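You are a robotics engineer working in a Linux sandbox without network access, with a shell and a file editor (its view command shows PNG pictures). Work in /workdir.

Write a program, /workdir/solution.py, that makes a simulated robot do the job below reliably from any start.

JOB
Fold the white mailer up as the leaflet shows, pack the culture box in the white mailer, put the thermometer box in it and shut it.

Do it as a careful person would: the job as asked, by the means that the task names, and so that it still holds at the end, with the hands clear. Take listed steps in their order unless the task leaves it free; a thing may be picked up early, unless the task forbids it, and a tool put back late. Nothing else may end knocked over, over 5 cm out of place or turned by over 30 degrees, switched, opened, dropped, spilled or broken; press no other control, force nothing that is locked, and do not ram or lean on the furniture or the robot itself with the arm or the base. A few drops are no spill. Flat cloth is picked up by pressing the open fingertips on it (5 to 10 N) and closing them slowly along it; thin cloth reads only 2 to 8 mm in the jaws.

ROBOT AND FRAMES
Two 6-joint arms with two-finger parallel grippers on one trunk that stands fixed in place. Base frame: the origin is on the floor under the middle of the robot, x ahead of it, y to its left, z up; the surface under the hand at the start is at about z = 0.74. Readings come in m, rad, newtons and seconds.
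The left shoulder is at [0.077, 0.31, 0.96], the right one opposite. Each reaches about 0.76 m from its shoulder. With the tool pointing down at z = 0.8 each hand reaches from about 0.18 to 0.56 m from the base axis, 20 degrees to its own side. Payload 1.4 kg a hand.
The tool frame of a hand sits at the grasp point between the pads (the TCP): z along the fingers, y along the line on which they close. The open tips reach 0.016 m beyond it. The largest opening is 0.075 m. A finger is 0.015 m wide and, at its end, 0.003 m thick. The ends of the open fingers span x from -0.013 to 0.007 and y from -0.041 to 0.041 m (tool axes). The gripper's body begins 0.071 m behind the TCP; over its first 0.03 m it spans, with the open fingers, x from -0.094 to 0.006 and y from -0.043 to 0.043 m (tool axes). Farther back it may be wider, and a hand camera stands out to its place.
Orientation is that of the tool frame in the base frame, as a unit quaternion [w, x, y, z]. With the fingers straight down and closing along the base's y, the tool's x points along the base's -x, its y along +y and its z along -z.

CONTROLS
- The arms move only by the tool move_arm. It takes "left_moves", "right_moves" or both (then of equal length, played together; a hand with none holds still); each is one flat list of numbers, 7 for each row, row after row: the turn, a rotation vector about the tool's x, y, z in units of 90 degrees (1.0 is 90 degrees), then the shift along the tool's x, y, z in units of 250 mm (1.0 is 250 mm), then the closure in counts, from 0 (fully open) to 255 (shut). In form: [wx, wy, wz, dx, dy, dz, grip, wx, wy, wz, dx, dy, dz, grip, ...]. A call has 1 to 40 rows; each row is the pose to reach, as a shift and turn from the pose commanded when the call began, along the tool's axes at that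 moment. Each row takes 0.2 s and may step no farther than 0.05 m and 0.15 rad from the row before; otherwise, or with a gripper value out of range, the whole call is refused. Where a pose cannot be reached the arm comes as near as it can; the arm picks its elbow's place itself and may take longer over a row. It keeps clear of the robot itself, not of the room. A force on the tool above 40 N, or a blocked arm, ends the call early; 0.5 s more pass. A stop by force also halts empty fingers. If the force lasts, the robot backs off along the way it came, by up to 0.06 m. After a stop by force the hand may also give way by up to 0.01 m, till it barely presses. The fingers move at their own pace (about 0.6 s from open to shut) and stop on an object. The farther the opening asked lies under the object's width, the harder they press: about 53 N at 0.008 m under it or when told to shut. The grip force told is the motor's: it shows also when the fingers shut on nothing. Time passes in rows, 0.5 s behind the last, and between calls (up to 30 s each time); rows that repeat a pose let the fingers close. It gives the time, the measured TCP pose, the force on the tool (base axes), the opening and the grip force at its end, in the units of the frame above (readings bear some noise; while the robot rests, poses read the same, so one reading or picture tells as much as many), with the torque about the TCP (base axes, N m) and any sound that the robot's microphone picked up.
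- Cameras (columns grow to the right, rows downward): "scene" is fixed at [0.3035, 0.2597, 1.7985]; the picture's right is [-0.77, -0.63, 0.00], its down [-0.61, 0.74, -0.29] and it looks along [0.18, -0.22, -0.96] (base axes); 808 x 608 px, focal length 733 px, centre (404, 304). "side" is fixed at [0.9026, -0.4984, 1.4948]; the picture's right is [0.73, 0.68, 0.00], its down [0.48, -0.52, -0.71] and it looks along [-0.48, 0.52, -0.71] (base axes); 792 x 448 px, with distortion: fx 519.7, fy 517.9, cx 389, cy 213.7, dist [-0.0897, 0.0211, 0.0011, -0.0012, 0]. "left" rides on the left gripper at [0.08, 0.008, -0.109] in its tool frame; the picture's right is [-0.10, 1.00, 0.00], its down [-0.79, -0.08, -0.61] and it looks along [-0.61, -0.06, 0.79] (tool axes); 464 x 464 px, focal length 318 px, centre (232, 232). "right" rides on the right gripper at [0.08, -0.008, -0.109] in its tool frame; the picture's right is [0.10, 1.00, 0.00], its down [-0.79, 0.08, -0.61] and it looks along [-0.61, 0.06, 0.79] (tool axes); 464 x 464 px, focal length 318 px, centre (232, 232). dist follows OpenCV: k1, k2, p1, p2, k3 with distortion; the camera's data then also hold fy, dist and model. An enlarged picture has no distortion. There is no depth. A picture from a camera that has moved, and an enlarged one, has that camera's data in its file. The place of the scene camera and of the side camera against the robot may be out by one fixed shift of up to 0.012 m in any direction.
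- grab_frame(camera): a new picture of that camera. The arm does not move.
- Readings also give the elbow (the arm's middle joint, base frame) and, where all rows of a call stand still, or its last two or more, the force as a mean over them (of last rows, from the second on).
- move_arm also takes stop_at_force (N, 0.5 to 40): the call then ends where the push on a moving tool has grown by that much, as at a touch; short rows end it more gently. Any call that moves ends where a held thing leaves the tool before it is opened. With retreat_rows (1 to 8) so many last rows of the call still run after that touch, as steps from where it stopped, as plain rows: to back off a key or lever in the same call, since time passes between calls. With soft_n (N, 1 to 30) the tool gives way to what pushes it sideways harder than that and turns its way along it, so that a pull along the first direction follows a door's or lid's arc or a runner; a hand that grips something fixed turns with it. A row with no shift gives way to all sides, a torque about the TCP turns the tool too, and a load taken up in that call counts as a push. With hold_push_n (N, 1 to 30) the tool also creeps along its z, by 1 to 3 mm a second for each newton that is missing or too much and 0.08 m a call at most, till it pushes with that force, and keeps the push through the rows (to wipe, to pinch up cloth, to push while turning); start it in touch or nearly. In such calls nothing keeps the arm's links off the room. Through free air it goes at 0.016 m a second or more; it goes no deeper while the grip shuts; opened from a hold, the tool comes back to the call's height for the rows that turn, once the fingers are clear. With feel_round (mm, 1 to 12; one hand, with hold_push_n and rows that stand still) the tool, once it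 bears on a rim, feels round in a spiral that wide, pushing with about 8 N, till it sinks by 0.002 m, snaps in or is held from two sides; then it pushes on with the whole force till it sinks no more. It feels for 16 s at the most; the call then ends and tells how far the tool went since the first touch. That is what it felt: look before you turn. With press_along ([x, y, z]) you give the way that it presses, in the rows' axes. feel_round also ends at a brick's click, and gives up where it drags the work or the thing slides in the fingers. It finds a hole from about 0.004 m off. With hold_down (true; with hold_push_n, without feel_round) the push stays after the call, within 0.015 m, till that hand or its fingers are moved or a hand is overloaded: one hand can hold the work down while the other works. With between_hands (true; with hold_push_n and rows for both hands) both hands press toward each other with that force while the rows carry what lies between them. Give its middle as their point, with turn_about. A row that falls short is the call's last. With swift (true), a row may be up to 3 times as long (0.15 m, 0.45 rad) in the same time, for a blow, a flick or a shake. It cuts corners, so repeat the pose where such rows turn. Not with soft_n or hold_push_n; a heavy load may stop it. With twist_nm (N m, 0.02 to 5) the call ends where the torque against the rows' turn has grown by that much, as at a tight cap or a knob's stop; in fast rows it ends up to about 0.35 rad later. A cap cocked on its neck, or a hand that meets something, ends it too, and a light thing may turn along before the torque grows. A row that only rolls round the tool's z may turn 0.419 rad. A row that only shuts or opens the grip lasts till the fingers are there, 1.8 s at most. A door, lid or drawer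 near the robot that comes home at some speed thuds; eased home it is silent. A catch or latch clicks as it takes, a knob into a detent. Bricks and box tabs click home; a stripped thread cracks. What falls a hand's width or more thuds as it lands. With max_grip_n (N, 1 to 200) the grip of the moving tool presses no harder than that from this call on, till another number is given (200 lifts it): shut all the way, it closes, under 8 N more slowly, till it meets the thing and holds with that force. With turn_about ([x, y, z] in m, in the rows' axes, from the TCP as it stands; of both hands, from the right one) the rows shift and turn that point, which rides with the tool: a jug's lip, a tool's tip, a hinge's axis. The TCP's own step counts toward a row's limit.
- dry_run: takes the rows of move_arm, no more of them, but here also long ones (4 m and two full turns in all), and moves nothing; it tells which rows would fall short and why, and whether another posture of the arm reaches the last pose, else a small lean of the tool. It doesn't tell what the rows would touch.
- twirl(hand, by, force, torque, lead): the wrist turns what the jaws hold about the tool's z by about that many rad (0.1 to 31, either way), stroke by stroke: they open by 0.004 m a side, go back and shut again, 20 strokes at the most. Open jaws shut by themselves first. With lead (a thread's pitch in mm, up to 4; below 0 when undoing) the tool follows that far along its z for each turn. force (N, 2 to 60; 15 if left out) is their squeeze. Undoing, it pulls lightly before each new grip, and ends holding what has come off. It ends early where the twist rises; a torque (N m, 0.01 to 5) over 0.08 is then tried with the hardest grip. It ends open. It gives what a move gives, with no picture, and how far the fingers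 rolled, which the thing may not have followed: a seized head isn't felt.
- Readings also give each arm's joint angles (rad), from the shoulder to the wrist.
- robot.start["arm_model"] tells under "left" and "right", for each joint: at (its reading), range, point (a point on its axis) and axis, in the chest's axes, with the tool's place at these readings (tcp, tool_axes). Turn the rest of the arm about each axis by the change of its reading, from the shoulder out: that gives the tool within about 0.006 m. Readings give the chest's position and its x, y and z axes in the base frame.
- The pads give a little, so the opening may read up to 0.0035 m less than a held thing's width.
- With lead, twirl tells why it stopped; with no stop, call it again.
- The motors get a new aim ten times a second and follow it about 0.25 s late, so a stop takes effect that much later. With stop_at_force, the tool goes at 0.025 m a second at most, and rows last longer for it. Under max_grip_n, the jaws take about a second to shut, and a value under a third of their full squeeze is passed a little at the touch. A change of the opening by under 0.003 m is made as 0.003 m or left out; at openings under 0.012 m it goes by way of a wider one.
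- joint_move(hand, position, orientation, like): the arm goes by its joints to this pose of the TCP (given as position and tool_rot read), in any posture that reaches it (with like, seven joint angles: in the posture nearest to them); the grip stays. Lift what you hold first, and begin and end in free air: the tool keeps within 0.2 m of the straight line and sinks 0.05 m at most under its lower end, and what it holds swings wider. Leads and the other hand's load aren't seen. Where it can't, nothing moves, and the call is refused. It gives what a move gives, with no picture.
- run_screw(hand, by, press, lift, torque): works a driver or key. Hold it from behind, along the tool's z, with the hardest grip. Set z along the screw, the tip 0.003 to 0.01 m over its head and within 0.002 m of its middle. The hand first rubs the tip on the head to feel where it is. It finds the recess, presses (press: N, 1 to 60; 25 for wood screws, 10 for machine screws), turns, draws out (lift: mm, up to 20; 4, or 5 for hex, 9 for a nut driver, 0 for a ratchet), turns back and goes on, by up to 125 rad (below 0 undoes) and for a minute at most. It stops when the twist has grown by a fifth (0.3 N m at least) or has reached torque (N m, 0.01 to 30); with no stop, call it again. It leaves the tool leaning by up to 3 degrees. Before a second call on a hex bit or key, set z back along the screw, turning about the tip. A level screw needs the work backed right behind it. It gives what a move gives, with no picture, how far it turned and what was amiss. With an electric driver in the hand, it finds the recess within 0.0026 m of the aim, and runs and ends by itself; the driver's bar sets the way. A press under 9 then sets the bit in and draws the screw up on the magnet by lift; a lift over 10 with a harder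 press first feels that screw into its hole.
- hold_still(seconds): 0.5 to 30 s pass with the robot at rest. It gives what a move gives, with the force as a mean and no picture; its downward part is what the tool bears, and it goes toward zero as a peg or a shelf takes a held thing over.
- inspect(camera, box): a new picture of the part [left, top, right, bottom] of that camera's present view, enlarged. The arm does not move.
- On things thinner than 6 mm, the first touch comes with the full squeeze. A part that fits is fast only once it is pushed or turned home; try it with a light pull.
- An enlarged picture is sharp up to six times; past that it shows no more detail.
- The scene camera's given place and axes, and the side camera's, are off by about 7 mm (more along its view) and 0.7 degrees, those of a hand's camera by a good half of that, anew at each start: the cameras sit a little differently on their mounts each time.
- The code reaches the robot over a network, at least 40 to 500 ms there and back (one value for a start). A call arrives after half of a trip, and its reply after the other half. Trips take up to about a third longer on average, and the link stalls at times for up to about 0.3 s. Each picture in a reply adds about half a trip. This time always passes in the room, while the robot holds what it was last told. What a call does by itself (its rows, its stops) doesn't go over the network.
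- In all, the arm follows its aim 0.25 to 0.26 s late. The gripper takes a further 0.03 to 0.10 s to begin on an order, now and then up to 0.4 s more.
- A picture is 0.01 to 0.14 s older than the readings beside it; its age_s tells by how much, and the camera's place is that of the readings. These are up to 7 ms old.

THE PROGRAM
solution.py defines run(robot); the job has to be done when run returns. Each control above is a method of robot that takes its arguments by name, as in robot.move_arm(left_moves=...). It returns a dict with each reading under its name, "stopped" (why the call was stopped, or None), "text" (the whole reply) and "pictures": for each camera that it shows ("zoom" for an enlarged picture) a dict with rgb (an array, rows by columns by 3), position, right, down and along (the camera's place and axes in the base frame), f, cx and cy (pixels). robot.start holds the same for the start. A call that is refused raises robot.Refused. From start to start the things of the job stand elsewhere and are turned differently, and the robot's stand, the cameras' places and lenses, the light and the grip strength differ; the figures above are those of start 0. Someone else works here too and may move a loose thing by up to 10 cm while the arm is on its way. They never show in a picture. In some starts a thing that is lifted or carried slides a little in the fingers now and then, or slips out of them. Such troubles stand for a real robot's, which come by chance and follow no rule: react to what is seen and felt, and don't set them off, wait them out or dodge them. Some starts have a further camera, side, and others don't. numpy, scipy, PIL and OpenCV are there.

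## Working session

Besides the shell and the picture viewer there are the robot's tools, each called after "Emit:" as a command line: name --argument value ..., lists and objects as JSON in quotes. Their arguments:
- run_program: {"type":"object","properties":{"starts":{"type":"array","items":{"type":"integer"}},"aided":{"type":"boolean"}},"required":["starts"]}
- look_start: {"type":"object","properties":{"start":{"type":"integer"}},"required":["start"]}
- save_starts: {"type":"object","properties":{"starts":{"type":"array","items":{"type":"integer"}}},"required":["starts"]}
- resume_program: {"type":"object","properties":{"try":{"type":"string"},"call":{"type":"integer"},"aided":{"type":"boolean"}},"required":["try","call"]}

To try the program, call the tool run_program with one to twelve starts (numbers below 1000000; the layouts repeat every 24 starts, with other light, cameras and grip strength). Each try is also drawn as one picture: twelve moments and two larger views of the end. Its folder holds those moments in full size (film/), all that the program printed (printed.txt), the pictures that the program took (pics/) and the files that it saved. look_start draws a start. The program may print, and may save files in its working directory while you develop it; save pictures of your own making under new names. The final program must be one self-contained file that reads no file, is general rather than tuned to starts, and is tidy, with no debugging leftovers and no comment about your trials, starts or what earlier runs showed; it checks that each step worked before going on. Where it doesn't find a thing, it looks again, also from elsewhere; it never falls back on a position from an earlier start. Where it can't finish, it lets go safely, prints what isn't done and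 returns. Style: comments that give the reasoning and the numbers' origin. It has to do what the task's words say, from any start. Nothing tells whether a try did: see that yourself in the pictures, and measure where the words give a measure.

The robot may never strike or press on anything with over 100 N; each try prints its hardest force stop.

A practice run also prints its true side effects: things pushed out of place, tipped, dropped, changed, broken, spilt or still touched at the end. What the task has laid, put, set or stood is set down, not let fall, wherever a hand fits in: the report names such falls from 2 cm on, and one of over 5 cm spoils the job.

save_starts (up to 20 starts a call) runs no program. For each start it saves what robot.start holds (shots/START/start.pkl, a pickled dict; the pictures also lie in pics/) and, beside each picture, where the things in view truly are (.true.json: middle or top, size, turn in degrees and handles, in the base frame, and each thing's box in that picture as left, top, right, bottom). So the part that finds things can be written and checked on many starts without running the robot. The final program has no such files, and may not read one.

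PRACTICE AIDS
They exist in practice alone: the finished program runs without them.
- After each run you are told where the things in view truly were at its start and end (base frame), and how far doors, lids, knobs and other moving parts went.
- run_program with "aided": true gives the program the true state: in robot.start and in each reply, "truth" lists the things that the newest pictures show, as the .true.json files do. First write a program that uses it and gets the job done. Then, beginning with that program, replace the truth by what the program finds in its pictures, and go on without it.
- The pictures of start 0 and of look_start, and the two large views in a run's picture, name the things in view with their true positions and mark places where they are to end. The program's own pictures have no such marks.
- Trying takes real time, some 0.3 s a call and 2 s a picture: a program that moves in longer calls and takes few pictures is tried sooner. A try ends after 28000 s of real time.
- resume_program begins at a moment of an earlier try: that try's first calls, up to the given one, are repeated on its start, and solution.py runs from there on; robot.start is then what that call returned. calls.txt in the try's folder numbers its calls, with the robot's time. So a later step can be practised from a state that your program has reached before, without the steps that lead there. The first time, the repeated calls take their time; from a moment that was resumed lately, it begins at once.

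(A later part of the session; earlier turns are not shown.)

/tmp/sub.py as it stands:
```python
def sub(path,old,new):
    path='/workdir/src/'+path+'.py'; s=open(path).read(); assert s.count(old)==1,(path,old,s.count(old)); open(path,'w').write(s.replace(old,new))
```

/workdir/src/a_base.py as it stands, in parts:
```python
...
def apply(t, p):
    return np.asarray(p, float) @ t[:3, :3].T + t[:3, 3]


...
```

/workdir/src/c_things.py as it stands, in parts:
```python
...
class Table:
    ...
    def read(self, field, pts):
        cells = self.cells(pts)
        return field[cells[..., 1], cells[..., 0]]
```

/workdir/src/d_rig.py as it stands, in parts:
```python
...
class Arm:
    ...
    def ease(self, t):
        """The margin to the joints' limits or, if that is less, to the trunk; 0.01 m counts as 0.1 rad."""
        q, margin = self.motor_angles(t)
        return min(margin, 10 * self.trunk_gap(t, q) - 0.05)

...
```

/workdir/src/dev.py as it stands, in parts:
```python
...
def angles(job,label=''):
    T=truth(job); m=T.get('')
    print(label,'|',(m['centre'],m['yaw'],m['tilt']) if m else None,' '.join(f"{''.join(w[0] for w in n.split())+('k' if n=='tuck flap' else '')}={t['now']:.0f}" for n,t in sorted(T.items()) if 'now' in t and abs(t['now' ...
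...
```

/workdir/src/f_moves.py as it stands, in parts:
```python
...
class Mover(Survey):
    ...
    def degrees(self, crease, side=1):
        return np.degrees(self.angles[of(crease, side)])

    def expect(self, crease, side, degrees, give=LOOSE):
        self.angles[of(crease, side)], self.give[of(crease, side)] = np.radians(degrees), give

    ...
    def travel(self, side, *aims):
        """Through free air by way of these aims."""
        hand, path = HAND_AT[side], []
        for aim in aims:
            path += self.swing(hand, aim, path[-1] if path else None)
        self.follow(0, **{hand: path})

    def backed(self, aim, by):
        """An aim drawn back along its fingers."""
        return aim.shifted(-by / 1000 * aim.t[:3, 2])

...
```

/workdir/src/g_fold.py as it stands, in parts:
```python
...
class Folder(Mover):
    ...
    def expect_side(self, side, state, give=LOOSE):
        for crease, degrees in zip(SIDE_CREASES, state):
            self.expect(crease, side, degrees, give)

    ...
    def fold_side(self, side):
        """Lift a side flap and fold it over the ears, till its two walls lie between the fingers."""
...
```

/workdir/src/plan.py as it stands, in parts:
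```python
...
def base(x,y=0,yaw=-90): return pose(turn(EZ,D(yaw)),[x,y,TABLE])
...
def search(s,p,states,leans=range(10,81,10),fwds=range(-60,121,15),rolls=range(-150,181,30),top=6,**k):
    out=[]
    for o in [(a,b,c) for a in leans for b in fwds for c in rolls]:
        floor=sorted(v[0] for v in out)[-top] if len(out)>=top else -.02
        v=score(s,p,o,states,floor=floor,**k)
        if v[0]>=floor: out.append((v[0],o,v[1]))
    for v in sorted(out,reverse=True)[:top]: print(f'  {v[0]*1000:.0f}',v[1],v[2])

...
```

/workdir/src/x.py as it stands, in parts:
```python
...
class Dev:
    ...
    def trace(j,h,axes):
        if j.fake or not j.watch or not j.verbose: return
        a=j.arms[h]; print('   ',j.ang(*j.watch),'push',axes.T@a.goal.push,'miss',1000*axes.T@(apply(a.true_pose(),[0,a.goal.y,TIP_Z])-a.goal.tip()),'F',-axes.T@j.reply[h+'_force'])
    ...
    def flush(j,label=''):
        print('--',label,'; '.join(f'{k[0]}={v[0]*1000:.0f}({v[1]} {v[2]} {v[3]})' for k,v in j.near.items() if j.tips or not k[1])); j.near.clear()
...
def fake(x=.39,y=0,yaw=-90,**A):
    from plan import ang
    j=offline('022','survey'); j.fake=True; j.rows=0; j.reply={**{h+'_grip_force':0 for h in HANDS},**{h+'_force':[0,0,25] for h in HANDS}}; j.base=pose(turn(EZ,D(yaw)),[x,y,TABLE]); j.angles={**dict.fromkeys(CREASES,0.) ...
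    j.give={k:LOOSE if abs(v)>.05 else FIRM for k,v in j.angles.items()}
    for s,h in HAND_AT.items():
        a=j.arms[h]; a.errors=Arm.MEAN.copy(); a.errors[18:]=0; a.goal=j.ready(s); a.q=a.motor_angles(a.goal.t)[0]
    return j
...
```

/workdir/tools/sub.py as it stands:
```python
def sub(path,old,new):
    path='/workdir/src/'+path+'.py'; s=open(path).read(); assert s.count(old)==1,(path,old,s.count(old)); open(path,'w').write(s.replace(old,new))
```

```bash
cd /workdir; awk '$1>=356 && $1<=400' runs/105_start262/trace.txt | cut -c1-150; echo; awk '$1>=375 && $1<=452' runs/105_start258/trace.txt | cut -c1-150
```

```text
357 hold_front25 l[-89,-66,86] m[-0,-3,1] p[0,0,0] F[-1,1,2] w36/0 | 
358 hold_front26 l[-48,-62,22] m[-0,2,0] p[0,0,0] F[-2,-1,1] w36/0 | 
359 hold_front27 l[-48,-59,23] m[0,2,1] p[0,0,0] F[-1,-2,1] w2/55 | 
360 hold_front31 l[-51,-64,20] m[-3,-3,-2] p[0,0,-20] F[-1,-2,25] w2/55 | 
361 right_back153 r[157,90,175] m[1,-1,0] p[0,0,0] F[-0,-3,-1] w50/0 | 
362 right_back154 r[102,95,123] m[1,-3,-2] p[0,0,0] F[-0,-0,1] w50/0 | 
363 right_back155 r[103,69,129] m[1,0,-1] p[0,0,0] F[-1,-3,-1] w2/55 | back=87 wR=-12 X=390
364 right_back156 r[102,66,129] m[0,-1,-1] p[0,0,0] F[2,4,-0] w2/55 | back=89 lid=-0 wR=-3
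365 right_back157 r[102,65,128] m[0,-1,-2] p[0,0,0] F[1,1,-0] w50/0 | 
366 draw_back187 r[158,74,172] m[1,3,-1] p[0,0,0] F[-1,-3,-0] w50/0 | 
367 leave193 r[240,-46,170] m[-0,-1,-0] p[0,0,0] F[0,2,-0] w75/0 | 
368 fold_side190 r[255,-20,65] m[-0,-5,-2] p[0,0,0] F[0,0,1] w0/42 | 
369 fold_side191 r[228,-16,6] m[2,-1,-0] p[0,0,0] F[3,1,-2] w0/43 | 
370 fold_side206 r[220,-16,16] m[2,0,1] p[-0,-0,0] F[2,2,-1] w0/42 | oR=3 tR=3 iR=18
371 fold_side206 r[213,-17,32] m[2,0,-0] p[-1,0,-0] F[2,3,-1] w0/43 | oR=6 tR=6 iR=24
372 fold_side206 r[204,-16,46] m[2,1,-1] p[-2,1,-1] F[4,1,-2] w0/42 | oR=11 tR=9 iR=28
373 fold_side206 r[192,-18,58] m[2,0,-3] p[-2,0,-1] F[3,2,-2] w0/42 | oR=18 iR=30
374 fold_side206 r[178,-18,73] m[2,0,-1] p[-2,0,-1] F[3,3,-2] w0/42 | oR=30
375 fold_side206 r[161,-18,83] m[-0,-0,0] p[-2,0,-1] F[2,2,-0] w0/43 | oR=43 iR=29
376 fold_side206 r[143,-20,86] m[1,-2,-2] p[-2,0,-1] F[2,3,-0] w0/42 | oR=59 tR=7 iR=23
377 fold_side206 r[122,-21,86] m[0,-3,-2] p[-2,0,-1] F[0,2,-1] w0/42 | oR=75 tR=5 iR=20 feR=89
378 fold_side206 r[105,-19,80] m[2,-1,-3] p[-2,1,-2] F[2,-2,1] w0/43 | oR=89 iR=18
379 fold_side206 r[94,-20,82] m[-2,-2,0] p[-5,1,-4] F[7,-3,5] w20/0 | oR=90 tR=18 iR=31 feR=90 beR=90
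380 fold_side206 r[88,-20,80] m[-3,-2,1] p[-4,1,-6] F[3,-0,7] w34/0 | tR=30 iR=32
381 fold_side206 r[83,-19,76] m[-5,-1,1] p[-3,1,-7] F[1,1,7] w48/2 | tR=44
382 fold_side206 r[85,-19,71] m[-1,-1,-1] p[-1,0,-7] F[-1,1,3] w48/1 | oR=87 tR=61
383 fold_side206 r[90,-20,65] m[5,-2,-3] p[0,0,-8] F[2,-1,10] w48/1 | oR=81 tR=81
384 fold_side206 r[90,-20,64] m[5,-2,1] p[1,0,-9] F[5,-3,14] w48/1 | tR=79 iR=36
385 fold_side206 r[81,-17,53] m[4,1,-2] p[1,1,-4] F[0,-2,4] w51/0 | oR=88 tR=98 iR=34
386 fold_side206 r[64,-15,41] m[-0,3,0] p[-0,1,-3] F[2,-1,2] w56/0 | 
387 fold_side206 r[64,-15,40] m[-0,3,-0] p[0,1,-2] F[0,-2,2] w56/0 | 
388 fold_side210 r[75,-12,20] m[-1,4,5] p[0,0,0] F[3,-2,3] w29/2 | iR=59
389 latch_side224 r[100,-11,21] m[0,5,9] p[0,0,3] F[-1,1,2] w9/46 | oR=90 tR=73 iR=107
390 latch_side232 r[100,-11,20] m[0,5,8] p[0,0,0] F[-0,2,5] w9/17 | 
391 latch_side238 r[100,-14,16] m[0,2,4] p[0,0,-17] F[-0,1,18] w9/17 | tR=80 iR=100
392 latch_side238 r[101,-16,15] m[1,-0,3] p[0,0,-21] F[1,-1,22] w9/17 | 
393 latch_side240 r[101,-12,18] m[1,4,6] p[0,0,-4] F[-0,-2,8] w9/18 | 
394 latch_side244 r[99,-13,18] m[-1,3,6] p[0,0,0] F[-0,1,0] w30/0 | 
395 latch_side245 r[99,-12,92] m[-1,4,2] p[0,0,0] F[-0,0,-1] w30/0 | 
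396 fold_side213 r[243,-45,167] m[3,0,-3] p[0,0,0] F[-2,-3,0] w75/0 | 
397 leave_front36 l[-50,-61,24] m[-2,2,2] p[0,0,0] F[1,2,0] w24/0 | 
398 draw_back187 l[-86,-56,90] m[2,7,5] p[0,0,0] F[1,1,-2] w24/0 | 
399 leave193 l[-241,-43,170] m[-1,2,0] p[0,0,0] F[1,-2,0] w75/0 | 

375 fold_side190 r[256,-20,65] m[1,-5,-2] p[0,0,0] F[1,0,1] w0/40 | 
376 fold_side191 r[227,-16,5] m[1,-1,-1] p[0,0,0] F[2,2,-2] w0/40 | 
377 fold_side206 r[219,-14,15] m[2,2,-0] p[-0,0,0] F[3,1,-2] w0/40 | oR=3 tR=3 iR=19
378 fold_side206 r[213,-14,32] m[2,3,0] p[-1,-0,0] F[3,2,-1] w0/40 | oR=7 tR=6 iR=24
379 fold_side206 r[203,-14,47] m[1,3,0] p[-1,-0,0] F[2,2,-1] w0/41 | oR=11 tR=9 iR=29
380 fold_side206 r[190,-21,59] m[0,-3,-2] p[-1,-1,0] F[3,2,-1] w0/40 | oR=20
381 fold_side206 r[176,-21,73] m[-1,-3,-0] p[-1,-1,0] F[3,2,-1] w0/40 | oR=33
382 fold_side206 r[160,-20,84] m[-1,-2,1] p[-2,-0,-0] F[3,2,-1] w0/40 | oR=45
383 fold_side206 r[142,-19,90] m[-0,-1,1] p[-2,-0,-0] F[1,2,-1] w0/40 | oR=59 tR=7 iR=25
384 fold_side206 r[122,-20,85] m[0,-2,-3] p[-2,0,-1] F[2,1,-0] w0/40 | oR=75 tR=4 iR=20
385 fold_side206 r[104,-20,81] m[0,-2,-2] p[-1,0,-1] F[2,-1,1] w0/40 | oR=90 iR=19
386 fold_side206 r[94,-21,81] m[-1,-3,-1] p[-5,0,-3] F[6,-3,5] w20/0 | tR=18 iR=32
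387 fold_side206 r[88,-20,79] m[-3,-2,1] p[-4,0,-4] F[4,0,6] w35/0 | tR=33
388 fold_side206 r[82,-19,77] m[-5,-1,2] p[-3,0,-5] F[2,-0,5] w48/1 | tR=44
389 fold_side206 r[82,-19,72] m[-4,-1,0] p[-1,0,-6] F[0,-1,3] w48/1 | tR=55
390 fold_side206 r[89,-19,64] m[5,-1,-3] p[0,-0,-7] F[1,0,4] w48/1 | oR=82 tR=81
391 fold_side206 r[90,-20,64] m[5,-2,1] p[1,-0,-8] F[3,-4,12] w48/1 | tR=80 iR=36
392 fold_side206 r[76,-14,57] m[-2,4,2] p[1,1,-3] F[-0,-2,5] w51/1 | tR=76 iR=43
393 fold_side206 r[57,-12,47] m[-7,6,6] p[0,0,-2] F[1,-1,4] w57/1 | tR=73 iR=50
394 fold_side206 r[59,-11,47] m[-6,7,6] p[1,-0,-2] F[0,-2,2] w57/1 | oR=84
395 fold_side206 r[59,-11,44] m[-5,7,4] p[1,-0,-3] F[-1,-1,4] w57/1 | tR=70 iR=55
396 fold_side206 r[59,-11,44] m[-5,7,4] p[2,-1,-2] F[-1,-1,4] w57/1 | 
397 fold_side206 r[59,-11,44] m[-5,7,4] p[2,-2,-2] F[-1,-0,2] w57/1 | 
398 fold_side210 r[76,-9,19] m[0,7,4] p[0,0,0] F[2,-2,3] w28/1 | oR=89 tR=92 iR=68
399 latch_side224 r[100,-8,19] m[-0,8,7] p[0,0,3] F[-1,2,0] w8/42 | tR=70 iR=110
400 latch_side232 r[100,-9,19] m[-0,7,7] p[0,0,0] F[-2,2,2] w8/43 | 
401 latch_side232 r[100,-9,19] m[-0,7,7] p[0,0,0] F[-1,2,2] w8/43 | 
402 latch_side232 r[100,-8,19] m[-0,8,7] p[0,0,0] F[-2,3,2] w8/43 | 
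403 latch_side238 r[102,-11,17] m[2,5,5] p[0,0,-17] F[-0,0,19] w8/43 | 
404 latch_side238 r[103,-13,16] m[3,3,4] p[0,0,-21] F[1,1,20] w8/43 | 
405 latch_side238 r[103,-15,15] m[3,1,3] p[0,0,-25] F[-0,-0,24] w8/43 | 
406 latch_side240 r[100,-10,18] m[-0,6,6] p[0,0,-4] F[0,-3,8] w8/42 | 
407 latch_side244 r[99,-11,17] m[-1,5,5] p[0,0,0] F[1,0,1] w30/0 | 
408 latch_side245 r[98,-10,91] m[-2,6,1] p[0,0,0] F[-1,-0,-1] w30/0 | 
409 press_top256 r[101,-13,91] m[-0,-1,-1] p[0,0,0] F[2,-2,1] w0/45 | 
410 press_top257 r[99,-10,72] m[0,-1,-1] p[0,0,0] F[1,-1,2] w0/45 | oR=51 tR=48 iR=66
411 press_top260 r[98,-10,66] m[1,-2,-1] p[0,0,-10] F[-1,-1,17] w0/45 | tR=50 iR=70
412 press_top260 r[100,-15,60] m[3,-7,-7] p[0,0,-24] F[1,-2,27] w0/45 | tR=48 iR=72 beR=93
413 press_top262 r[99,-11,98] m[-3,2,2] p[0,0,0] F[-1,-0,-0] w0/45 | iR=65 beR=90
414 fold_side213 r[243,-46,168] m[3,-1,-2] p[0,0,0] F[0,0,-1] w75/0 | 
415 leave_front36 l[-50,-63,22] m[-2,0,-0] p[0,0,0] F[1,2,-2] w24/0 | 
416 draw_back187 l[-88,-60,87] m[1,3,2] p[0,0,0] F[1,-1,-2] w24/0 | 
417 leave193 l[-241,-45,169] m[-1,-0,-1] p[0,0,0] F[2,-2,-0] w75/0 | 
422 hold_front25 l[-89,-66,85] m[-0,-3,0] p[0,0,0] F[-0,-1,2] w36/0 | 
423 hold_front26 l[-50,-64,22] m[-2,0,-0] p[0,0,0] F[-2,-1,1] w36/0 | 
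424 hold_front27 l[-50,-62,21] m[-2,-0,-1] p[0,0,0] F[-1,-3,1] w2/58 | 
425 hold_front31 l[-53,-67,16] m[-5,-5,-6] p[0,0,-20] F[0,-2,24] w2/58 | 
426 right_back153 r[162,70,175] m[1,-1,-1] p[0,0,0] F[-0,-3,-1] w50/0 | 
427 right_back154 r[103,66,128] m[1,-3,-2] p[0,0,0] F[0,-1,0] w50/0 | 
428 right_back155 r[104,70,127] m[2,2,-3] p[0,0,0] F[-1,-5,-0] w2/57 | wR=-12
429 right_back156 r[104,67,128] m[2,-0,-2] p[0,0,0] F[1,3,0] w2/58 | wR=-3
430 right_back157 r[104,67,126] m[2,0,-4] p[0,0,0] F[-0,2,-1] w50/0 | 
431 draw_back187 r[160,75,172] m[3,4,-1] p[0,0,0] F[-1,-4,-1] w50/0 | 
432 leave193 r[240,-45,171] m[-0,0,1] p[0,0,0] F[3,2,-0] w75/0 | 
433 fold_side203 r[194,-35,42] m[1,-5,-3] p[0,0,0] F[2,0,1] w70/0 | 
434 fold_side204 r[105,-19,52] m[-1,-1,1] p[-2,-0,0] F[1,1,-1] w40/1 | oR=90
435 fold_side206 r[88,-21,60] m[2,-3,-6] p[-0,0,-4] F[-0,2,1] w28/3 | oR=84 iR=84
436 fold_side206 r[87,-20,61] m[1,-2,-2] p[1,-0,-4] F[-2,-0,1] w37/1 | oR=82 iR=77
437 fold_side206 r[80,-18,59] m[0,-0,2] p[1,0,-3] F[-0,1,4] w44/1 | 
438 fold_side206 r[65,-14,51] m[-4,4,5] p[0,1,-3] F[-0,-3,4] w52/1 | tR=44 iR=82
439 fold_side206 r[66,-14,50] m[-3,4,4] p[0,1,-3] F[-2,-1,5] w52/1 | tR=41 iR=86
440 fold_side206 r[66,-15,49] m[-3,3,3] p[1,1,-4] F[0,-2,5] w52/1 | iR=88
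441 fold_side206 r[65,-14,40] m[1,4,-1] p[1,0,-3] F[-1,-0,1] w56/1 | oR=85 tR=44 iR=92
442 fold_side206 r[65,-15,39] m[1,3,-2] p[1,-0,-2] F[-0,-1,1] w56/1 | 
443 fold_side210 r[75,-13,16] m[-1,3,1] p[0,0,0] F[2,-3,1] w30/1 | oR=88 tR=67 iR=94
444 latch_side224 r[100,-12,16] m[-0,4,4] p[0,0,3] F[-2,3,-1] w8/58 | oR=90 tR=69 iR=112
445 latch_side232 r[100,-12,15] m[-0,4,3] p[0,0,0] F[-1,2,-0] w9/15 | 
446 latch_side238 r[101,-14,14] m[1,2,2] p[0,0,-17] F[-1,0,16] w9/15 | tR=72 iR=108
447 latch_side238 r[102,-14,13] m[2,2,1] p[0,0,-21] F[-2,1,16] w9/16 | tR=79 iR=102
448 latch_side238 r[104,-17,10] m[4,-1,-2] p[0,0,-25] F[-0,0,20] w9/16 | 
449 latch_side240 r[100,-12,12] m[0,4,0] p[0,0,-4] F[-1,-3,5] w9/16 | 
450 latch_side244 r[101,-16,12] m[1,0,-0] p[0,0,0] F[1,-1,-1] w30/0 | iR=100
451 latch_side245 r[98,-10,92] m[-2,6,2] p[0,0,0] F[-0,0,-2] w30/0 | 
452 fold_side213 r[245,-42,167] m[5,3,-3] p[0,0,0] F[-1,-2,0] w75/0 | 
```

```bash
cd /workdir; cat > /tmp/s1.py <<'E'
import glob,re,sys
for f in sorted(glob.glob('/workdir/runs/*/trace.txt')):
    run=f.split('/')[-2]
    if run[:3]<(sys.argv[1] if len(sys.argv)>1 else '091'): continue
    clicks={int(m) for m in re.findall(r'call (\d+) TEXT \[\'heard: click',open(f.replace('trace','printed')).read())}
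    st={}; out=''; mx={}; prev=''; omin=99
    for l in open(f):
        a,b=l.split('|'); w=a.split(); n=int(w[0]); who=re.sub(r'\d+$','',w[1])
        for kv in b.split(): k,v=kv.split('='); st[k]=int(v)
        S=w[2][0].upper()
        if who=='fold_side' and prev!='latch_side' and prev!='press_top':
            mx[S]=max(mx.get(S,0),st.get('t'+S,0))
            if st.get('t'+S,0)>50: omin=min(omin,st.get('o'+S,0))
        if who in('latch_side','press_top'):
            p=re.search(r'p\[.*,(-?\d+)\]\s*F',a).group(1); g=w[-1]; z=re.search(r',(-?\d+)\] m',a).group(1)
            if int(p) in(3,-17,-21,-25,-10,-24): out+=f" {'P' if who[0]=='p' else ''}{p}:{st['t'+S]}"+(f"(z{z} {g})" if int(p) in(3,-17) else '')
            if n in clicks: out+='*'
        elif out: print(run,S,'tmax',mx.get(S),'omin',omin,out); out=''; mx={}; omin=99
        prev=who
E
python /tmp/s1.py
```

```text
091_start115 R tmax 98 omin 82  3:69(z20 w8/59) -17:78(z17 w9/16)*
091_start115 L tmax 98 omin 88  3:69(z20 w8/59) -17:80(z15 w9/16)*
092_start216 R tmax 98 omin 81  3:70(z20 w8/53) -17:80(z16 w9/16)*
092_start216 L tmax 98 omin 87  3:70(z20 w8/53) -17:80(z17 w9/18)*
092_start217 R tmax 99 omin 81  3:70(z22 w8/53) -17:74(z16 w9/16) -21:78 -25:80*
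092_start217 L tmax 98 omin 84  3:70(z22 w8/53) -17:75(z17 w9/17) -21:80*
092_start222 R tmax 98 omin 82  3:72(z20 w8/56) -17:75(z15 w9/18) -21:78 -25:80*
092_start222 L tmax 98 omin 83  3:70(z20 w8/56) -17:80(z16 w9/17)*
096_start249 R tmax 98 omin 82  3:70(z20 w9/53) -17:75(z17 w9/17) -21:81*
096_start249 L tmax 98 omin 85  3:72(z21 w9/54) -17:80(z18 w9/16)*
096_start252 R tmax 98 omin 81  3:69(z22 w8/53) -17:79(z19 w9/16) -21:80*
096_start252 L tmax 98 omin 84  3:70(z20 w8/52) -17:71(z16 w9/16) -21:77 -25:80*
100_start247 R tmax 98 omin 84  3:70(z21 w8/47) -17:80(z17 w9/15) -21:80*
100_start247 L tmax 98 omin 83  3:72(z22 w8/58) -17:80(z18 w9/16)*
100_start251 R tmax 98 omin 83  3:73(z20 w8/58) -17:79(z17 w9/16) -21:80*
100_start251 L tmax 96 omin 78  3:72(z21 w8/56) -17:77(z17 w9/16) -21:80*
100_start254 R tmax 97 omin 79  3:70(z21 w9/41) -17:70(z17 w9/41) -21:70 -25:70 P-10:70 P-24:70
100_start254 R tmax 72 omin 51  3:69(z17 w8/45) -17:69(z13 w8/45) -21:69 -25:69 P-10:70 P-24:70
100_start254 R tmax 72 omin 52  3:70(z17 w8/60) -17:73(z13 w9/15) -21:75 -25:80*
100_start254 L tmax 98 omin 89  3:70(z20 w8/58) -17:78(z18 w9/16) -21:80*
102_start251 R tmax 98 omin 84  3:72(z21 w8/57) -17:80(z18 w9/16)*
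102_start251 L tmax 98 omin 81  3:68(z20 w8/58) -17:77(z16 w9/16) -21:77 -25:80*
102_start255 R tmax 98 omin 83  3:70(z22 w9/50) -17:76(z18 w9/15) -21:80*
102_start255 L tmax 98 omin 88  3:72(z21 w9/49) -17:74(z15 w9/17) -21:76 -25:81*
102_start256 R tmax 99 omin 80  3:68(z21 w8/56) -17:68(z15 w9/18) -21:80*
102_start256 L tmax 98 omin 88  3:74(z21 w8/56) -17:76(z18 w9/18) -21:76 -25:81*
104_start253 R tmax 84 omin 79  3:72(z20 w8/60) -17:75(z16 w9/16) -21:77 -25:79 P-10:81*
104_start253 L tmax 98 omin 79  3:68(z20 w8/60) -17:74(z16 w9/16) -21:75 -25:80*
105_start258 R tmax 92 omin 82  3:70(z19 w8/42) -17:70(z17 w8/43) -21:70 -25:70 P-10:50 P-24:48
105_start258 R tmax 67 omin 88  3:69(z16 w8/58) -17:72(z14 w9/15) -21:79 -25:79*
105_start258 L tmax 98 omin 85  3:72(z21 w8/58) -17:80(z16 w9/15)*
105_start260 R tmax 87 omin 81  3:72(z19 w8/50) -17:72(z15 w9/18) -21:74 -25:78 P-10:81*
105_start260 L tmax 98 omin 81  3:70(z20 w8/50) -17:71(z15 w9/18) -21:74 -25:80*
105_start261 R tmax 98 omin 81  3:70(z21 w8/58) -17:80(z17 w9/16) -21:80*
105_start261 L tmax 98 omin 84  3:70(z19 w8/59) -17:80(z17 w9/17) -21:80*
105_start262 R tmax 98 omin 81  3:73(z21 w9/46) -17:80(z16 w9/17) -21:80*
105_start262 L tmax 98 omin 84  3:70(z22 w8/54) -17:79(z21 w9/16) -21:80*
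105_start263 R tmax 78 omin 78  3:70(z19 w8/55) -17:70(z13 w9/15) -21:71 -25:71 P-10:48 P-24:46
105_start263 R tmax 63 omin 81  3:68(z17 w8/53) -17:68(z12 w9/14) -21:68 -25:70 P-10:46 P-24:46
105_start263 R tmax 62 omin 84  3:68(z17 w8/50) -17:68(z13 w9/14) -21:69 -25:69 P-10:46 P-24:44
105_start263 R tmax 64 omin 82  3:67(z16 w8/60) -17:67(z11 w9/15) -21:67 -25:69 P-10:46 P-24:46
105_start263 R tmax 61 omin 84  3:67(z17 w8/53) -17:67(z12 w9/15) -21:69 -25:69 P-10:46 P-24:46
105_start263 R tmax 61 omin 84  3:67(z17 w8/53) -17:67(z12 w9/15) -21:69 -25:69 P-10:46 P-24:44
```

View /workdir/runs/105_start261/film.png

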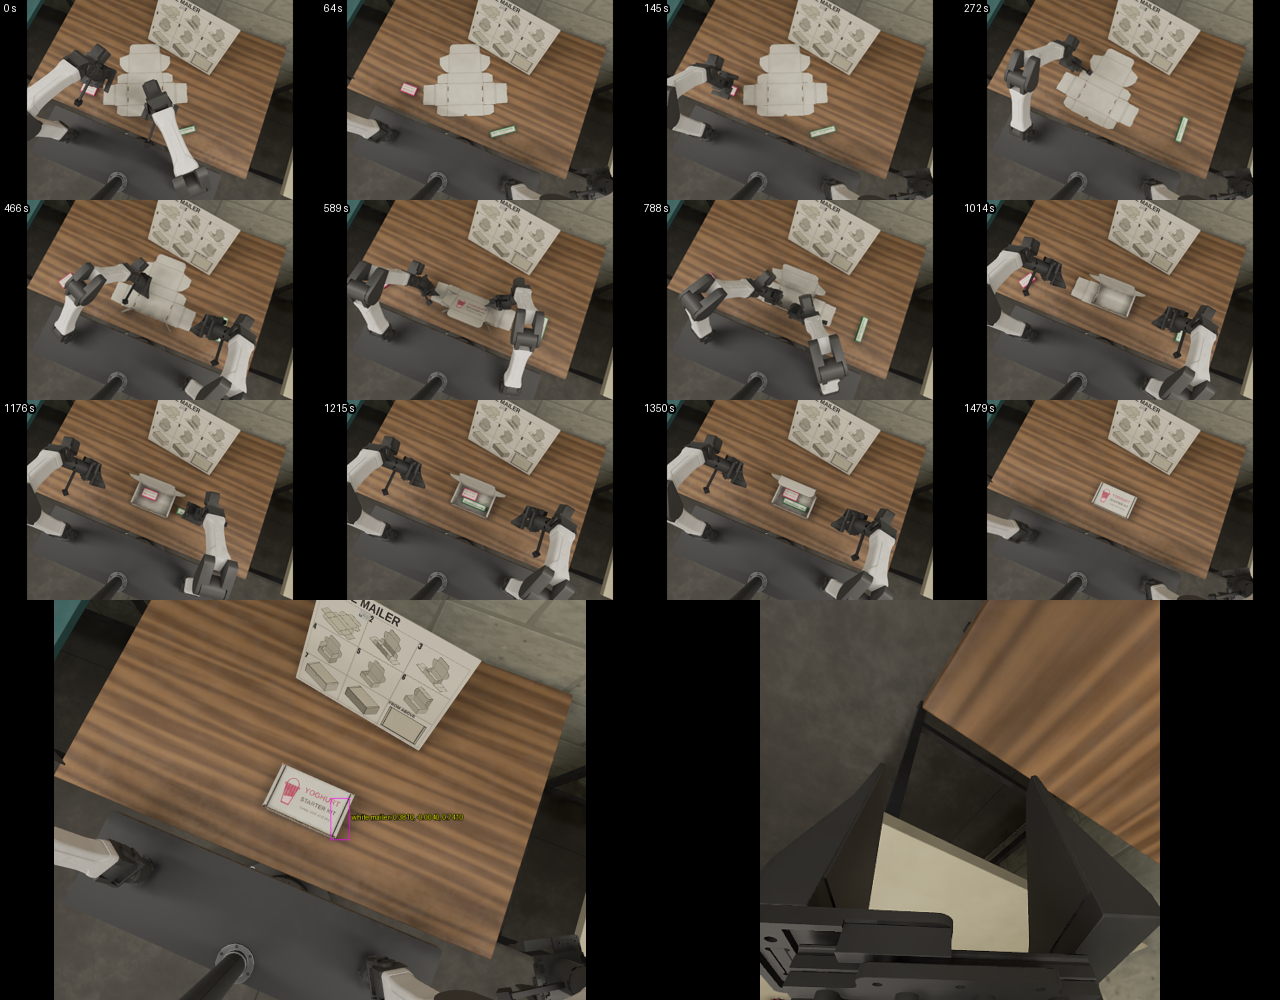

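```bash
cd /workdir; cp /tmp/s1.py tools/; sed -n '398,403p' runs/105_start258/calls.txt | cut -c1-300; cat > solution.py <<'E'
def run(robot):
    def g(gap,lim,n=4):
        c=round(255*(1-gap/75)); r=robot.move_arm(right_moves=[0,0,0,0,0,0,c]*n,max_grip_n=lim)
        print(gap,lim,r['right_gripper_width'],r['right_grip_force'],r['t'],r['stopped'])
    print(robot.start['right_gripper_width'],robot.start['right_grip_force'])
    g(0,14); g(0,14,10); g(0,200); g(0,14); g(0,200); g(6.5,200); g(0,200); g(6.5,14); g(0,200); g(0,14); g(0,200); g(7.5,200); g(0,14); g(0,200); g(0,10); g(0,200); g(0,6)
E
```

```text
398 752.7 s move_arm
399 754.6 s move_arm
400 756.1 s move_arm
401 757.5 s move_arm
402 759.1 s move_arm
403 760.7 s move_arm
```

Emit:
resume_program --try "105_start258" --call 399

```text
start 258: the program ran to its end; ended at 781 s after 17 calls; force stops 0; side effects: kit box front is still touched; kit box right side is still touched; kit box right inner is still touched; picture: runs/106_start258/film.png
truly, at the start (base frame, m): white mailer middle [0.406, -0.139, 0.741], turned -142.0 degrees; culture box middle [0.399, 0.202, 0.749], turned -17.0 degrees; white mailer inside top [0.408, -0.142, 0.743], turned -142.0 degrees; thermometer box middle [0.358, -0.547, 0.749], turned 55.0 degrees; white mailer front wall middle [0.349, -0.066, 0.741], turned to 0.0 degrees (shut 90.0, open 0.0); white mailer right wall top middle [0.272, -0.244, 0.741], turned to 0.0 degrees (shut 90.0, open 0.0); white mailer right inner wall middle [0.245, -0.265, 0.741], turned to 0.0 degrees (shut 90.0, open 0.0); white mailer right outer wall middle [0.3, -0.222, 0.741], turned to 0.0 degrees (shut 90.0, open 0.0); white mailer right front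 ear middle [0.249, -0.145, 0.741], turned to -0.0 degrees (shut 90.0, open 0.0); white mailer right back ear middle [0.362, -0.29, 0.741], turned to 0.0 degrees (shut 90.0, open 0.0); white mailer left front ear middle [0.45, 0.012, 0.741], turned to -0.0 degrees (shut 90.0, open 0.0); white mailer right lid wing middle [0.429, -0.356, 0.741], turned to 0.0 degrees (shut 90.0, open 0.0); white mailer back wall middle [0.463, -0.212, 0.741], turned to -0.0 degrees (shut 90.0, open 0.0); white mailer left outer wall middle [0.512, -0.056, 0.741], turned to 0.0 degrees (shut 90.0, open 0.0); white mailer left wall top middle [0.54, -0.034, 0.741], turned to 0.0 degrees (shut 90.0, open 0.0); white mailer lid middle [0.52, -0.284, 0.741], turned to -0.0 degrees (shut 90.0, open 0.0)
truly, at the end (base frame, m): white mailer middle [0.39, -0.004, 0.742], turned -88.0 degrees; culture box middle [0.393, 0.421, 0.749], turned 0.0 degrees; white mailer inside top [0.394, -0.004, 0.743], turned -88.0 degrees; thermometer box middle [0.358, -0.547, 0.749], turned 55.0 degrees; white mailer right outer wall middle [0.393, -0.107, 0.773], turned to 90.0 degrees (shut 90.0, open 0.0); white mailer right front ear middle [0.359, -0.105, 0.772], turned to 89.6 degrees (shut 90.0, open 0.0); white mailer right inner wall middle [0.393, -0.101, 0.776], turned to 109.7 degrees (shut 90.0, open 0.0); white mailer right wall top middle [0.393, -0.104, 0.806], turned to 70.4 degrees (shut 90.0, open 0.0); white mailer left front ear middle [0.353, 0.094, 0.772], turned to 92.5 degrees (shut 90.0, open 0.0); white mailer right back ear middle [0.428, -0.103, 0.773], turned to 89.6 degrees (shut 90.0, open 0.0); white mailer front wall middle [0.329, -0.006, 0.773], turned to 90.0 degrees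 (shut 90.0, open 0.0); white mailer left outer wall middle [0.386, 0.131, 0.742], turned to 0.1 degrees (shut 90.0, open 0.0); white mailer left back ear middle [0.423, 0.097, 0.773], turned to 89.1 degrees (shut 90.0, open 0.0); white mailer right lid wing middle [0.462, -0.118, 0.865], turned to -1.7 degrees (shut 90.0, open 0.0); white mailer back wall middle [0.453, -0.002, 0.773], turned to 87.2 degrees (shut 90.0, open 0.0); white mailer left wall top middle [0.386, 0.166, 0.742], turned to -0.3 degrees (shut 90.0, open 0.0)
truly, parts that move: white mailer front wall turns from 90 (shut) to 0 (open) degrees: 0 at the start, 0 to 161.4 on the way, 90 at the end; white mailer right wall top turns from 90 (shut) to 0 (open) degrees: 0 at the start, 0 to 92.3 on the way, 70.4 at the end; white mailer right inner wall turns from 90 (shut) to 0 (open) degrees: 0 at the start, 0 to 109.7 on the way, 109.7 at the end; white mailer right outer wall turns from 90 (shut) to 0 (open) degrees: 0 at the start, -0.1 to 90.4 on the way, 90 at the end; white mailer right front ear turns from 90 (shut) to 0 (open) degrees: -0 at the start, -78.9 to 164.4 on the way, 89.6 at the end; white mailer right back ear turns from 90 (shut) to 0 (open) degrees: 0 at the start, -40.7 to 164.4 on the way, 89.6 at the end; white mailer left front ear turns from 90 (shut) to 0 (open) degrees: -0 at the start, -78.9 to 167.7 on the way, 92.5 at the end; white mailer right lid wing turns from 90 (shut) to 0 (open) degrees: 0 at the start, -11.8 to 47.8 on the way, -1.7 at the end
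0.0085 42.8
0 14 0.0085 43.0 756.0 None
0 14 0.0085 42.7 758.7 None
0 200 0.0085 43.0 760.2 None
0 14 0.0085 42.3 761.7 None
0 200 0.0085 41.7 763.2 None
6.5 200 0.0085 42.2 764.7 None
0 200 0.0085 41.8 766.2 None
6.5 14 0.0085 43.0 767.6 None
0 200 0.0085 42.7 769.1 None
0 14 0.0085 42.9 770.6 None
0 200 0.0085 42.1 772.1 None
7.5 200 0.0085 42.4 773.6 None
0 14 0.0085 42.2 775.1 None
0 200 0.0085 42.7 776.5 None
0 10 0.0085 43.3 778.0 None
0 200 0.0085 42.2 779.5 None
0 6 0.0085 42.6 781.0 None
```

```bash
cd /workdir; cat > solution.py <<'E'
def run(robot):
    def g(gap,lim,n=4):
        c=round(255*(1-gap/75)); r=robot.move_arm(right_moves=[0,0,0,0,0,0,c]*n,max_grip_n=lim)
        print(gap,lim,r['right_gripper_width'],r['right_grip_force'],r['t'],[l for l in r['text'].splitlines() if not l.startswith(('left_','right_','chest','t:'))])
    g(5,200); g(4,200); g(3,200); g(0,200); g(0,24); g(0,14); g(0,200); g(0,14); g(11.8,200); g(0,14); g(0,200); g(0,14); g(11.8,200); g(0,200,1); g(0,14); g(0,200); g(5,200); g(0,14)
E
```

```text
(no output)
```

Emit:
resume_program --try "105_start258" --call 399

```text
start 258: the program ran to its end; ended at 781 s after 18 calls; force stops 0; side effects: kit box front is still touched; kit box right side is still touched; kit box right inner is still touched; picture: runs/107_start258/film.png
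truly, at the start (base frame, m): white mailer middle [0.406, -0.139, 0.741], turned -142.0 degrees; culture box middle [0.399, 0.202, 0.749], turned -17.0 degrees; white mailer inside top [0.408, -0.142, 0.743], turned -142.0 degrees; thermometer box middle [0.358, -0.547, 0.749], turned 55.0 degrees; white mailer front wall middle [0.349, -0.066, 0.741], turned to 0.0 degrees (shut 90.0, open 0.0); white mailer right wall top middle [0.272, -0.244, 0.741], turned to 0.0 degrees (shut 90.0, open 0.0); white mailer right inner wall middle [0.245, -0.265, 0.741], turned to 0.0 degrees (shut 90.0, open 0.0); white mailer right outer wall middle [0.3, -0.222, 0.741], turned to 0.0 degrees (shut 90.0, open 0.0); white mailer right front ear middle [0.249, -0.145, 0.741], turned to -0.0 degrees (shut 90.0, open 0.0); white mailer right back ear middle [0.362, -0.29, 0.741], turned to 0.0 degrees (shut 90.0, open 0.0); white mailer left front ear middle [0.45, 0.012, 0.741], turned to -0.0 degrees (shut 90.0, open 0.0); white mailer right lid wing middle [0.429, -0.356, 0.741], turned to 0.0 degrees (shut 90.0, open 0.0); white mailer back wall middle [0.463, -0.212, 0.741], turned to -0.0 degrees (shut 90.0, open 0.0); white mailer left outer wall middle [0.512, -0.056, 0.741], turned to 0.0 degrees (shut 90.0, open 0.0); white mailer left wall top middle [0.54, -0.034, 0.741], turned to 0.0 degrees (shut 90.0, open 0.0); white mailer lid middle [0.52, -0.284, 0.741], turned to -0.0 degrees (shut 90.0, open 0.0)
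truly, at the end (base frame, m): white mailer middle [0.39, -0.004, 0.742], turned -89.0 degrees; culture box middle [0.393, 0.421, 0.749], turned 0.0 degrees; white mailer inside top [0.394, -0.004, 0.743], turned -89.0 degrees; thermometer box middle [0.358, -0.547, 0.749], turned 55.0 degrees; white mailer right outer wall middle [0.393, -0.108, 0.773], turned to 89.8 degrees (shut 90.0, open 0.0); white mailer right inner wall middle [0.393, -0.101, 0.775], turned to 104.9 degrees (shut 90.0, open 0.0); white mailer right front ear middle [0.358, -0.105, 0.772], turned to 89.6 degrees (shut 90.0, open 0.0); white mailer right wall top middle [0.393, -0.104, 0.805], turned to 75.4 degrees (shut 90.0, open 0.0); white mailer left front ear middle [0.354, 0.094, 0.772], turned to 92.5 degrees (shut 90.0, open 0.0); white mailer right back ear middle [0.428, -0.104, 0.773], turned to 89.6 degrees (shut 90.0, open 0.0); white mailer front wall middle [0.329, -0.006, 0.773], turned to 89.6 degrees (shut 90.0, open 0.0); white mailer left outer wall middle [0.387, 0.131, 0.742], turned to 0.1 degrees (shut 90.0, open 0.0); white mailer left back ear middle [0.424, 0.097, 0.773], turned to 89.1 degrees (shut 90.0, open 0.0); white mailer right lid wing middle [0.462, -0.118, 0.865], turned to -1.7 degrees (shut 90.0, open 0.0); white mailer back wall middle [0.454, -0.003, 0.773], turned to 86.8 degrees (shut 90.0, open 0.0); white mailer left wall top middle [0.387, 0.165, 0.742], turned to -0.3 degrees (shut 90.0, open 0.0)
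truly, parts that move: white mailer front wall turns from 90 (shut) to 0 (open) degrees: 0 at the start, 0 to 90.1 on the way, 89.6 at the end; white mailer right wall top turns from 90 (shut) to 0 (open) degrees: 0 at the start, 0 to 75.4 on the way, 75.4 at the end; white mailer right inner wall turns from 90 (shut) to 0 (open) degrees: 0 at the start, 0 to 110.5 on the way, 104.9 at the end; white mailer right outer wall turns from 90 (shut) to 0 (open) degrees: 0 at the start, 0 to 90 on the way, 89.8 at the end; white mailer right front ear turns from 90 (shut) to 0 (open) degrees: -0 at the start, -0 to 89.6 on the way, 89.6 at the end; white mailer right back ear turns from 90 (shut) to 0 (open) degrees: 0 at the start, 0 to 89.7 on the way, 89.6 at the end; white mailer left front ear turns from 90 (shut) to 0 (open) degrees: -0 at the start, -0 to 92.6 on the way, 92.5 at the end; white mailer right lid wing turns from 90 (shut) to 0 (open) degrees: 0 at the start, -1.8 to 0 on the way, -1.7 at the end
5 200 0.0085 43.0 756.0 ["right joints allow a turn about the tool's z of: [1.571, -2.618]"]
4 200 0.0085 42.7 757.5 ["right joints allow a turn about the tool's z of: [1.571, -2.618]"]
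3 200 0.0085 43.8 759.0 ["right joints allow a turn about the tool's z of: [1.571, -2.618]"]
0 200 0.0085 43.1 760.5 ["right joints allow a turn about the tool's z of: [1.571, -2.618]"]
0 24 0.0085 42.5 762.0 ["right joints allow a turn about the tool's z of: [1.571, -2.618]"]
0 14 0.0085 42.9 763.5 ["right joints allow a turn about the tool's z of: [1.571, -2.618]"]
0 200 0.0085 42.5 764.9 ["right joints allow a turn about the tool's z of: [1.571, -2.618]"]
0 14 0.0085 43.7 766.4 ["right joints allow a turn about the tool's z of: [1.571, -2.618]"]
11.8 200 0.0115 0.1 768.0 ["right joints allow a turn about the tool's z of: [1.571, -2.618]"]
0 14 0.0089 11.8 769.5 ["right joints allow a turn about the tool's z of: [1.571, -2.618]"]
0 200 0.0085 57.5 771.0 ["right joints allow a turn about the tool's z of: [1.571, -2.618]"]
0 14 0.0089 15.2 772.5 ["right joints allow a turn about the tool's z of: [1.571, -2.618]"]
11.8 200 0.0107 3.5 774.4 ["right joints allow a turn about the tool's z of: [1.571, -2.618]"]
0 200 0.0085 42.8 775.5 ["right joints allow a turn about the tool's z of: [1.571, -2.618]"]
0 14 0.0085 42.9 777.0 ["right joints allow a turn about the tool's z of: [1.571, -2.618]"]
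0 200 0.0085 42.4 778.4 ["right joints allow a turn about the tool's z of: [1.571, -2.618]"]
5 200 0.0085 43.0 779.9 ["right joints allow a turn about the tool's z of: [1.571, -2.618]"]
0 14 0.0085 42.3 781.4 ["right joints allow a turn about the tool's z of: [1.571, -2.618]"]
```

```bash
cd /workdir; cat > /tmp/e3.py <<'E'
import sys; sys.path.insert(0,'/tmp')
from sub import sub
sub('g_fold','''        over = ((88, 92, 38), far, (28, 62, 0), 56, 2.2)''','''        over = ((89, 92, 38), far, (28, 62, 0), 45, (2, 0, 1.5))''')
sub('g_fold','''            # The first crease to yield takes all the bend; pushed near the inner crease, that is the top one.
''','''            # The first crease to yield takes all the bend; pushed near the inner crease, that is the top one.
            # The other finger passes the wall top wide open, and then closes in to keep the outer wall upright.
''')
sub('g_fold','''((90, 45, 27), near, (36, 37, 0), 48, (1.5, 0, 7.5)),
                    ((90, 70, 27), near, (32, 45, 0), 48, (2, 0, 9)), ((90, 92, 27), near, (29, 52, 0), 48, (3, 0, 10)),
                    ((89, 92, 31), (195, -18, -1), (29, 54, 0), 50, 4), over]''','''((90, 45, 27), near, (36, 37, 0), 38, (1.5, 0, 7.5)),
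                    ((90, 70, 27), near, (34, 42, 0), 25, (3.5, 0, 8)), ((90, 96, 30), near, (32, 46, 0), 21, (7.5, 0, 6)),
                    ((90, 96, 33), (195, -18, -1), (29, 54, 0), 30, (4.5, 0, 2.5)), over]''')
sub('g_fold','''            # It has been folded before: the lower finger stands it up, and the upper one comes down on it.
            keys = [((angle, 0, 0), (152, -18, depth), posture, gap, push) for angle, depth, posture, gap, push in [
                (40, -14, (62, 15, 0), 70, 0), (55, -4, (60, 16, 0), 66, 0.5), (90, -1, (55, 20, 0), 40, 2.5)]]
            aims = self.arc(side, "outer", SIDE_CREASES, keys, -1)
            self.travel(side, self.backed(aims[0], 50))
            self.go(hand, *aims)
            keys = [((90, 50, 55), near, (53, 20, 0), 26, (1.5, 0, 3)), ((90, 75, 50), near, (36, 37, 0), 40, (2, 0, 5)), over]
''','''            # It has been folded before. The lower finger stands it up, and the upper one presses the wall top flat:
            # pushed anywhere else, only the inner crease would give now.
            keys = [((angle, 0, 0), (148, -18, depth), (lean, 15, 0), gap, push) for angle, depth, lean, gap, push in [
                (40, -14, 64, 70, 0), (55, -4, 66, 66, 0.5), (90, -1, 72, 42, 2.5)]]
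            aims = self.arc(side, "outer", SIDE_CREASES, keys, -1)
            self.travel(side, self.backed(aims[0], 50))
            self.go(hand, *aims)
            self.go(hand, *(self.at(side, (92, -18, z), (72, 15, 0), 42, 1, push)
                            for z, push in ((69, (-2.5, 0, -1)), (64, (-5, 0, -22)))), step=0.006, rest=3)
            keys = [((90, 55, 66), (183, -18, -1), (62, 17, 0), 34, (3, 0, 0)), ((90, 70, 55), near, (36, 37, 0), 26, (3, 0, 1)), over]
''')
sub('g_fold','''                # The gripper leaves small changes out, so the limit is lowered till it does ease.
                for limit in (14, 10, 6):
                    arm.grip_limit = limit
                    self.go(hand, aim, rest=3)
                    if self.reply[hand + "_grip_force"] < 27:
                        break
''','''                arm.grip_limit = 14
                self.go(hand, aim, rest=3)
                if self.reply[hand + "_grip_force"] > 27:
                    # At times the gripper takes up a new limit only after its smallest step of 3 mm.
                    self.go(hand, Aim(aim.t, arm.opening + 0.0034), rest=3)
                    self.go(hand, aim, rest=3)
''')
E
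python /tmp/e3.py; cat > /tmp/f1.py <<'E'
import sys; sys.path.insert(0,'/workdir/src')
from x import *
for side in (1,-1):
  for st in (CRACKED,SPRUNG):
    j=fake(.385); j.rows=0
    for c in ('front','back'): j.expect(c,1,88)
    for s in (1,-1):
        for c in ('front ear','back ear'): j.expect(c,s,90)
    if side<0: j.expect_side(1,LATCHED,FIRM)
    j.expect_side(side,st)
    sw=j.sweep
    def sweep(side,aims,*a):
        if side>0:
          for aim in aims: print('   ',[round(np.degrees(aim.angles[c,side])) for c in SIDE_CREASES],np.round(1000*apply(inv(j.base),aim.tip())),np.round(1000*apply(inv(j.base)@aim.t,[0,-aim.y,TIP_Z])),np.round(j.base[:3,:3].T@aim.push,1))
        sw(side,aims,*a)
    j.sweep=sweep
    j.fold_side(side); j.flush(str((side,st)))
E
python /tmp/f1.py
```

```text
    [0, 0, 14] [219. -16.   5.] [219. -16.   5.] [-0.1  0.   0.3]
    [2, 2, 17] [218. -16.  15.] [218. -16.  15.] [-0.1  0.   0.4]
    [5, 3, 19] [215. -17.  24.] [215. -17.  24.] [-0.2  0.   0.5]
    [7, 5, 22] [211. -17.  32.] [211. -17.  32.] [-0.4  0.   0.5]
    [10, 7, 25] [207. -17.  40.] [207. -17.  40.] [-0.5  0.   0.6]
    [12, 8, 27] [202. -18.  47.] [202. -18.  47.] [-0.7  0.   0.6]
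    [15, 10, 30] [196. -18.  54.] [196. -18.  54.] [-0.8  0.   0.6]
    [21, 10, 29] [190. -18.  61.] [190. -18.  61.] [-0.9  0.   0.5]
    [27, 9, 29] [184. -18.  68.] [184. -18.  68.] [-1.   0.   0.5]
    [32, 9, 28] [177. -18.  74.] [177. -18.  74.] [-1.   0.   0.4]
    [38, 9, 27] [169. -18.  79.] [169. -18.  79.] [-1.1  0.   0.3]
    [44, 8, 27] [161. -18.  83.] [161. -18.  83.] [-1.1  0.   0.2]
    [50, 8, 26] [153. -18.  87.] [153. -18.  87.] [-1.2  0.   0.1]
    [57, 8, 26] [142. -18.  89.] [142. -18.  89.] [-1.4  0.  -0. ]
    [64, 8, 26] [132. -18.  89.] [132. -18.  89.] [-1.5  0.  -0.2]
    [72, 8, 25] [122. -18.  88.] [122. -18.  88.] [-1.6  0.  -0.4]
    [79, 8, 25] [112. -18.  86.] [112. -18.  86.] [-1.7  0.  -0.7]
    [86, 8, 25] [104. -18.  83.] [104. -18.  83.] [-1.7  0.  -1. ]
    [88, 12, 26] [ 99. -18.  82.] [108. -17.  76.] [-3.5  0.  -1.9]
    [90, 16, 27] [ 95. -18.  81.] [112. -16.  70.] [-5.1  0.  -3.4]
    [90, 23, 27] [ 93. -18.  80.] [114. -15.  67.] [-4.9  0.  -4.2]
    [90, 30, 27] [ 91. -18.  79.] [117. -15.  63.] [-4.7  0.  -5. ]
    [90, 38, 27] [ 89. -18.  77.] [120. -15.  60.] [-4.3  0.  -5.9]
    [90, 45, 27] [ 88. -18.  75.] [123. -14.  57.] [-3.7  0.  -6.7]
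    [90, 51, 27] [ 87. -18.  74.] [119. -15.  57.] [-3.5  0.  -7.1]
    [90, 58, 27] [ 86. -18.  72.] [115. -15.  57.] [-3.2  0.  -7.5]
    [90, 64, 27] [ 85. -18.  70.] [112. -15.  57.] [-2.9  0.  -7.9]
    [90, 70, 27] [ 85. -18.  68.] [108. -16.  57.] [-2.5  0.  -8.4]
    [90, 76, 28] [ 85. -18.  66.] [107. -16.  55.] [-2.5  0.  -8.4]
    [90, 83, 29] [ 85. -18.  63.] [107. -16.  54.] [-2.6  0.  -8.5]
    [90, 90, 29] [ 85. -18.  61.] [106. -16.  52.] [-2.6  0.  -8.8]
    [90, 96, 30] [ 85. -18.  59.] [106. -16.  51.] [-2.5  0.  -9.3]
    [90, 96, 33] [ 78. -18.  52.] [108. -16.  43.] [-1.9  0.  -4.8]
    [90, 94, 36] [ 71. -18.  46.] [109. -16.  36.] [-1.3  0.  -3.6]
    [89, 92, 38] [ 63. -18.  40.] [109. -16.  30.] [-0.6  0.  -2.4]
-- (1, (0, 0, 13)) l:front=-3(f-1 hold_front31 ); r:wing+=-7(f+1 right_back156 wR-3); r:outer+=-6(f-1 latch_side228 ); r:top+=-2(f-1 latch_side228 ); r:back ear+=4(f+1 latch_side228 )
    [90, 55, 66] [ 88. -18.  65.] [106. -13.  35.] [-2.6  0.  -1.5]
    [90, 59, 63] [ 87. -18.  65.] [108. -13.  39.] [-2.4  0.  -1.8]
    [90, 63, 60] [ 87. -18.  64.] [110. -14.  43.] [-2.2  0.  -2.1]
    [90, 66, 58] [ 86. -18.  63.] [110. -15.  46.] [-2.1  0.  -2.3]
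    [90, 70, 55] [ 86. -18.  62.] [110. -16.  49.] [-1.9  0.  -2.5]
    [90, 74, 52] [ 82. -18.  59.] [109. -15.  45.] [-1.7  0.  -2.5]
    [90, 77, 49] [ 78. -18.  55.] [109. -15.  42.] [-1.5  0.  -2.5]
    [90, 81, 46] [ 74. -18.  51.] [109. -15.  39.] [-1.2  0.  -2.5]
    [89, 85, 44] [ 71. -18.  48.] [109. -15.  35.] [-1.   0.  -2.5]
    [89, 88, 41] [ 67. -18.  44.] [109. -15.  32.] [-0.8  0.  -2.5]
    [89, 92, 38] [ 63. -18.  40.] [109. -16.  30.] [-0.6  0.  -2.4]
-- (1, (50, 42, 66)) l:front=-3(f-1 hold_front31 ); r:wing+=-7(f+1 right_back156 wR-3); r:inner+=-4(f+2 fold_side206 oR69 tR0 iR0); r:outer+=-6(f-1 fold_side207 ); r:top+=-5(f-1 fold_side207 ); r:back ear+=4(f+1 latch_side228 )
-- (-1, (0, 0, 13)) r:front=-3(f+1 hold_front31 ); l:outer-=-6(f+1 latch_side228 ); l:top-=-2(f+1 latch_side228 ); l:back ear-=4(f+1 latch_side228 )
-- (-1, (50, 42, 66)) r:front=-3(f+1 hold_front31 ); l:inner-=-4(f-2 fold_side206 oL69 tL0 iL0); l:outer-=-6(f+1 fold_side207 ); l:top-=-5(f+1 fold_side207 ); l:back ear-=4(f+1 latch_side228 )
```

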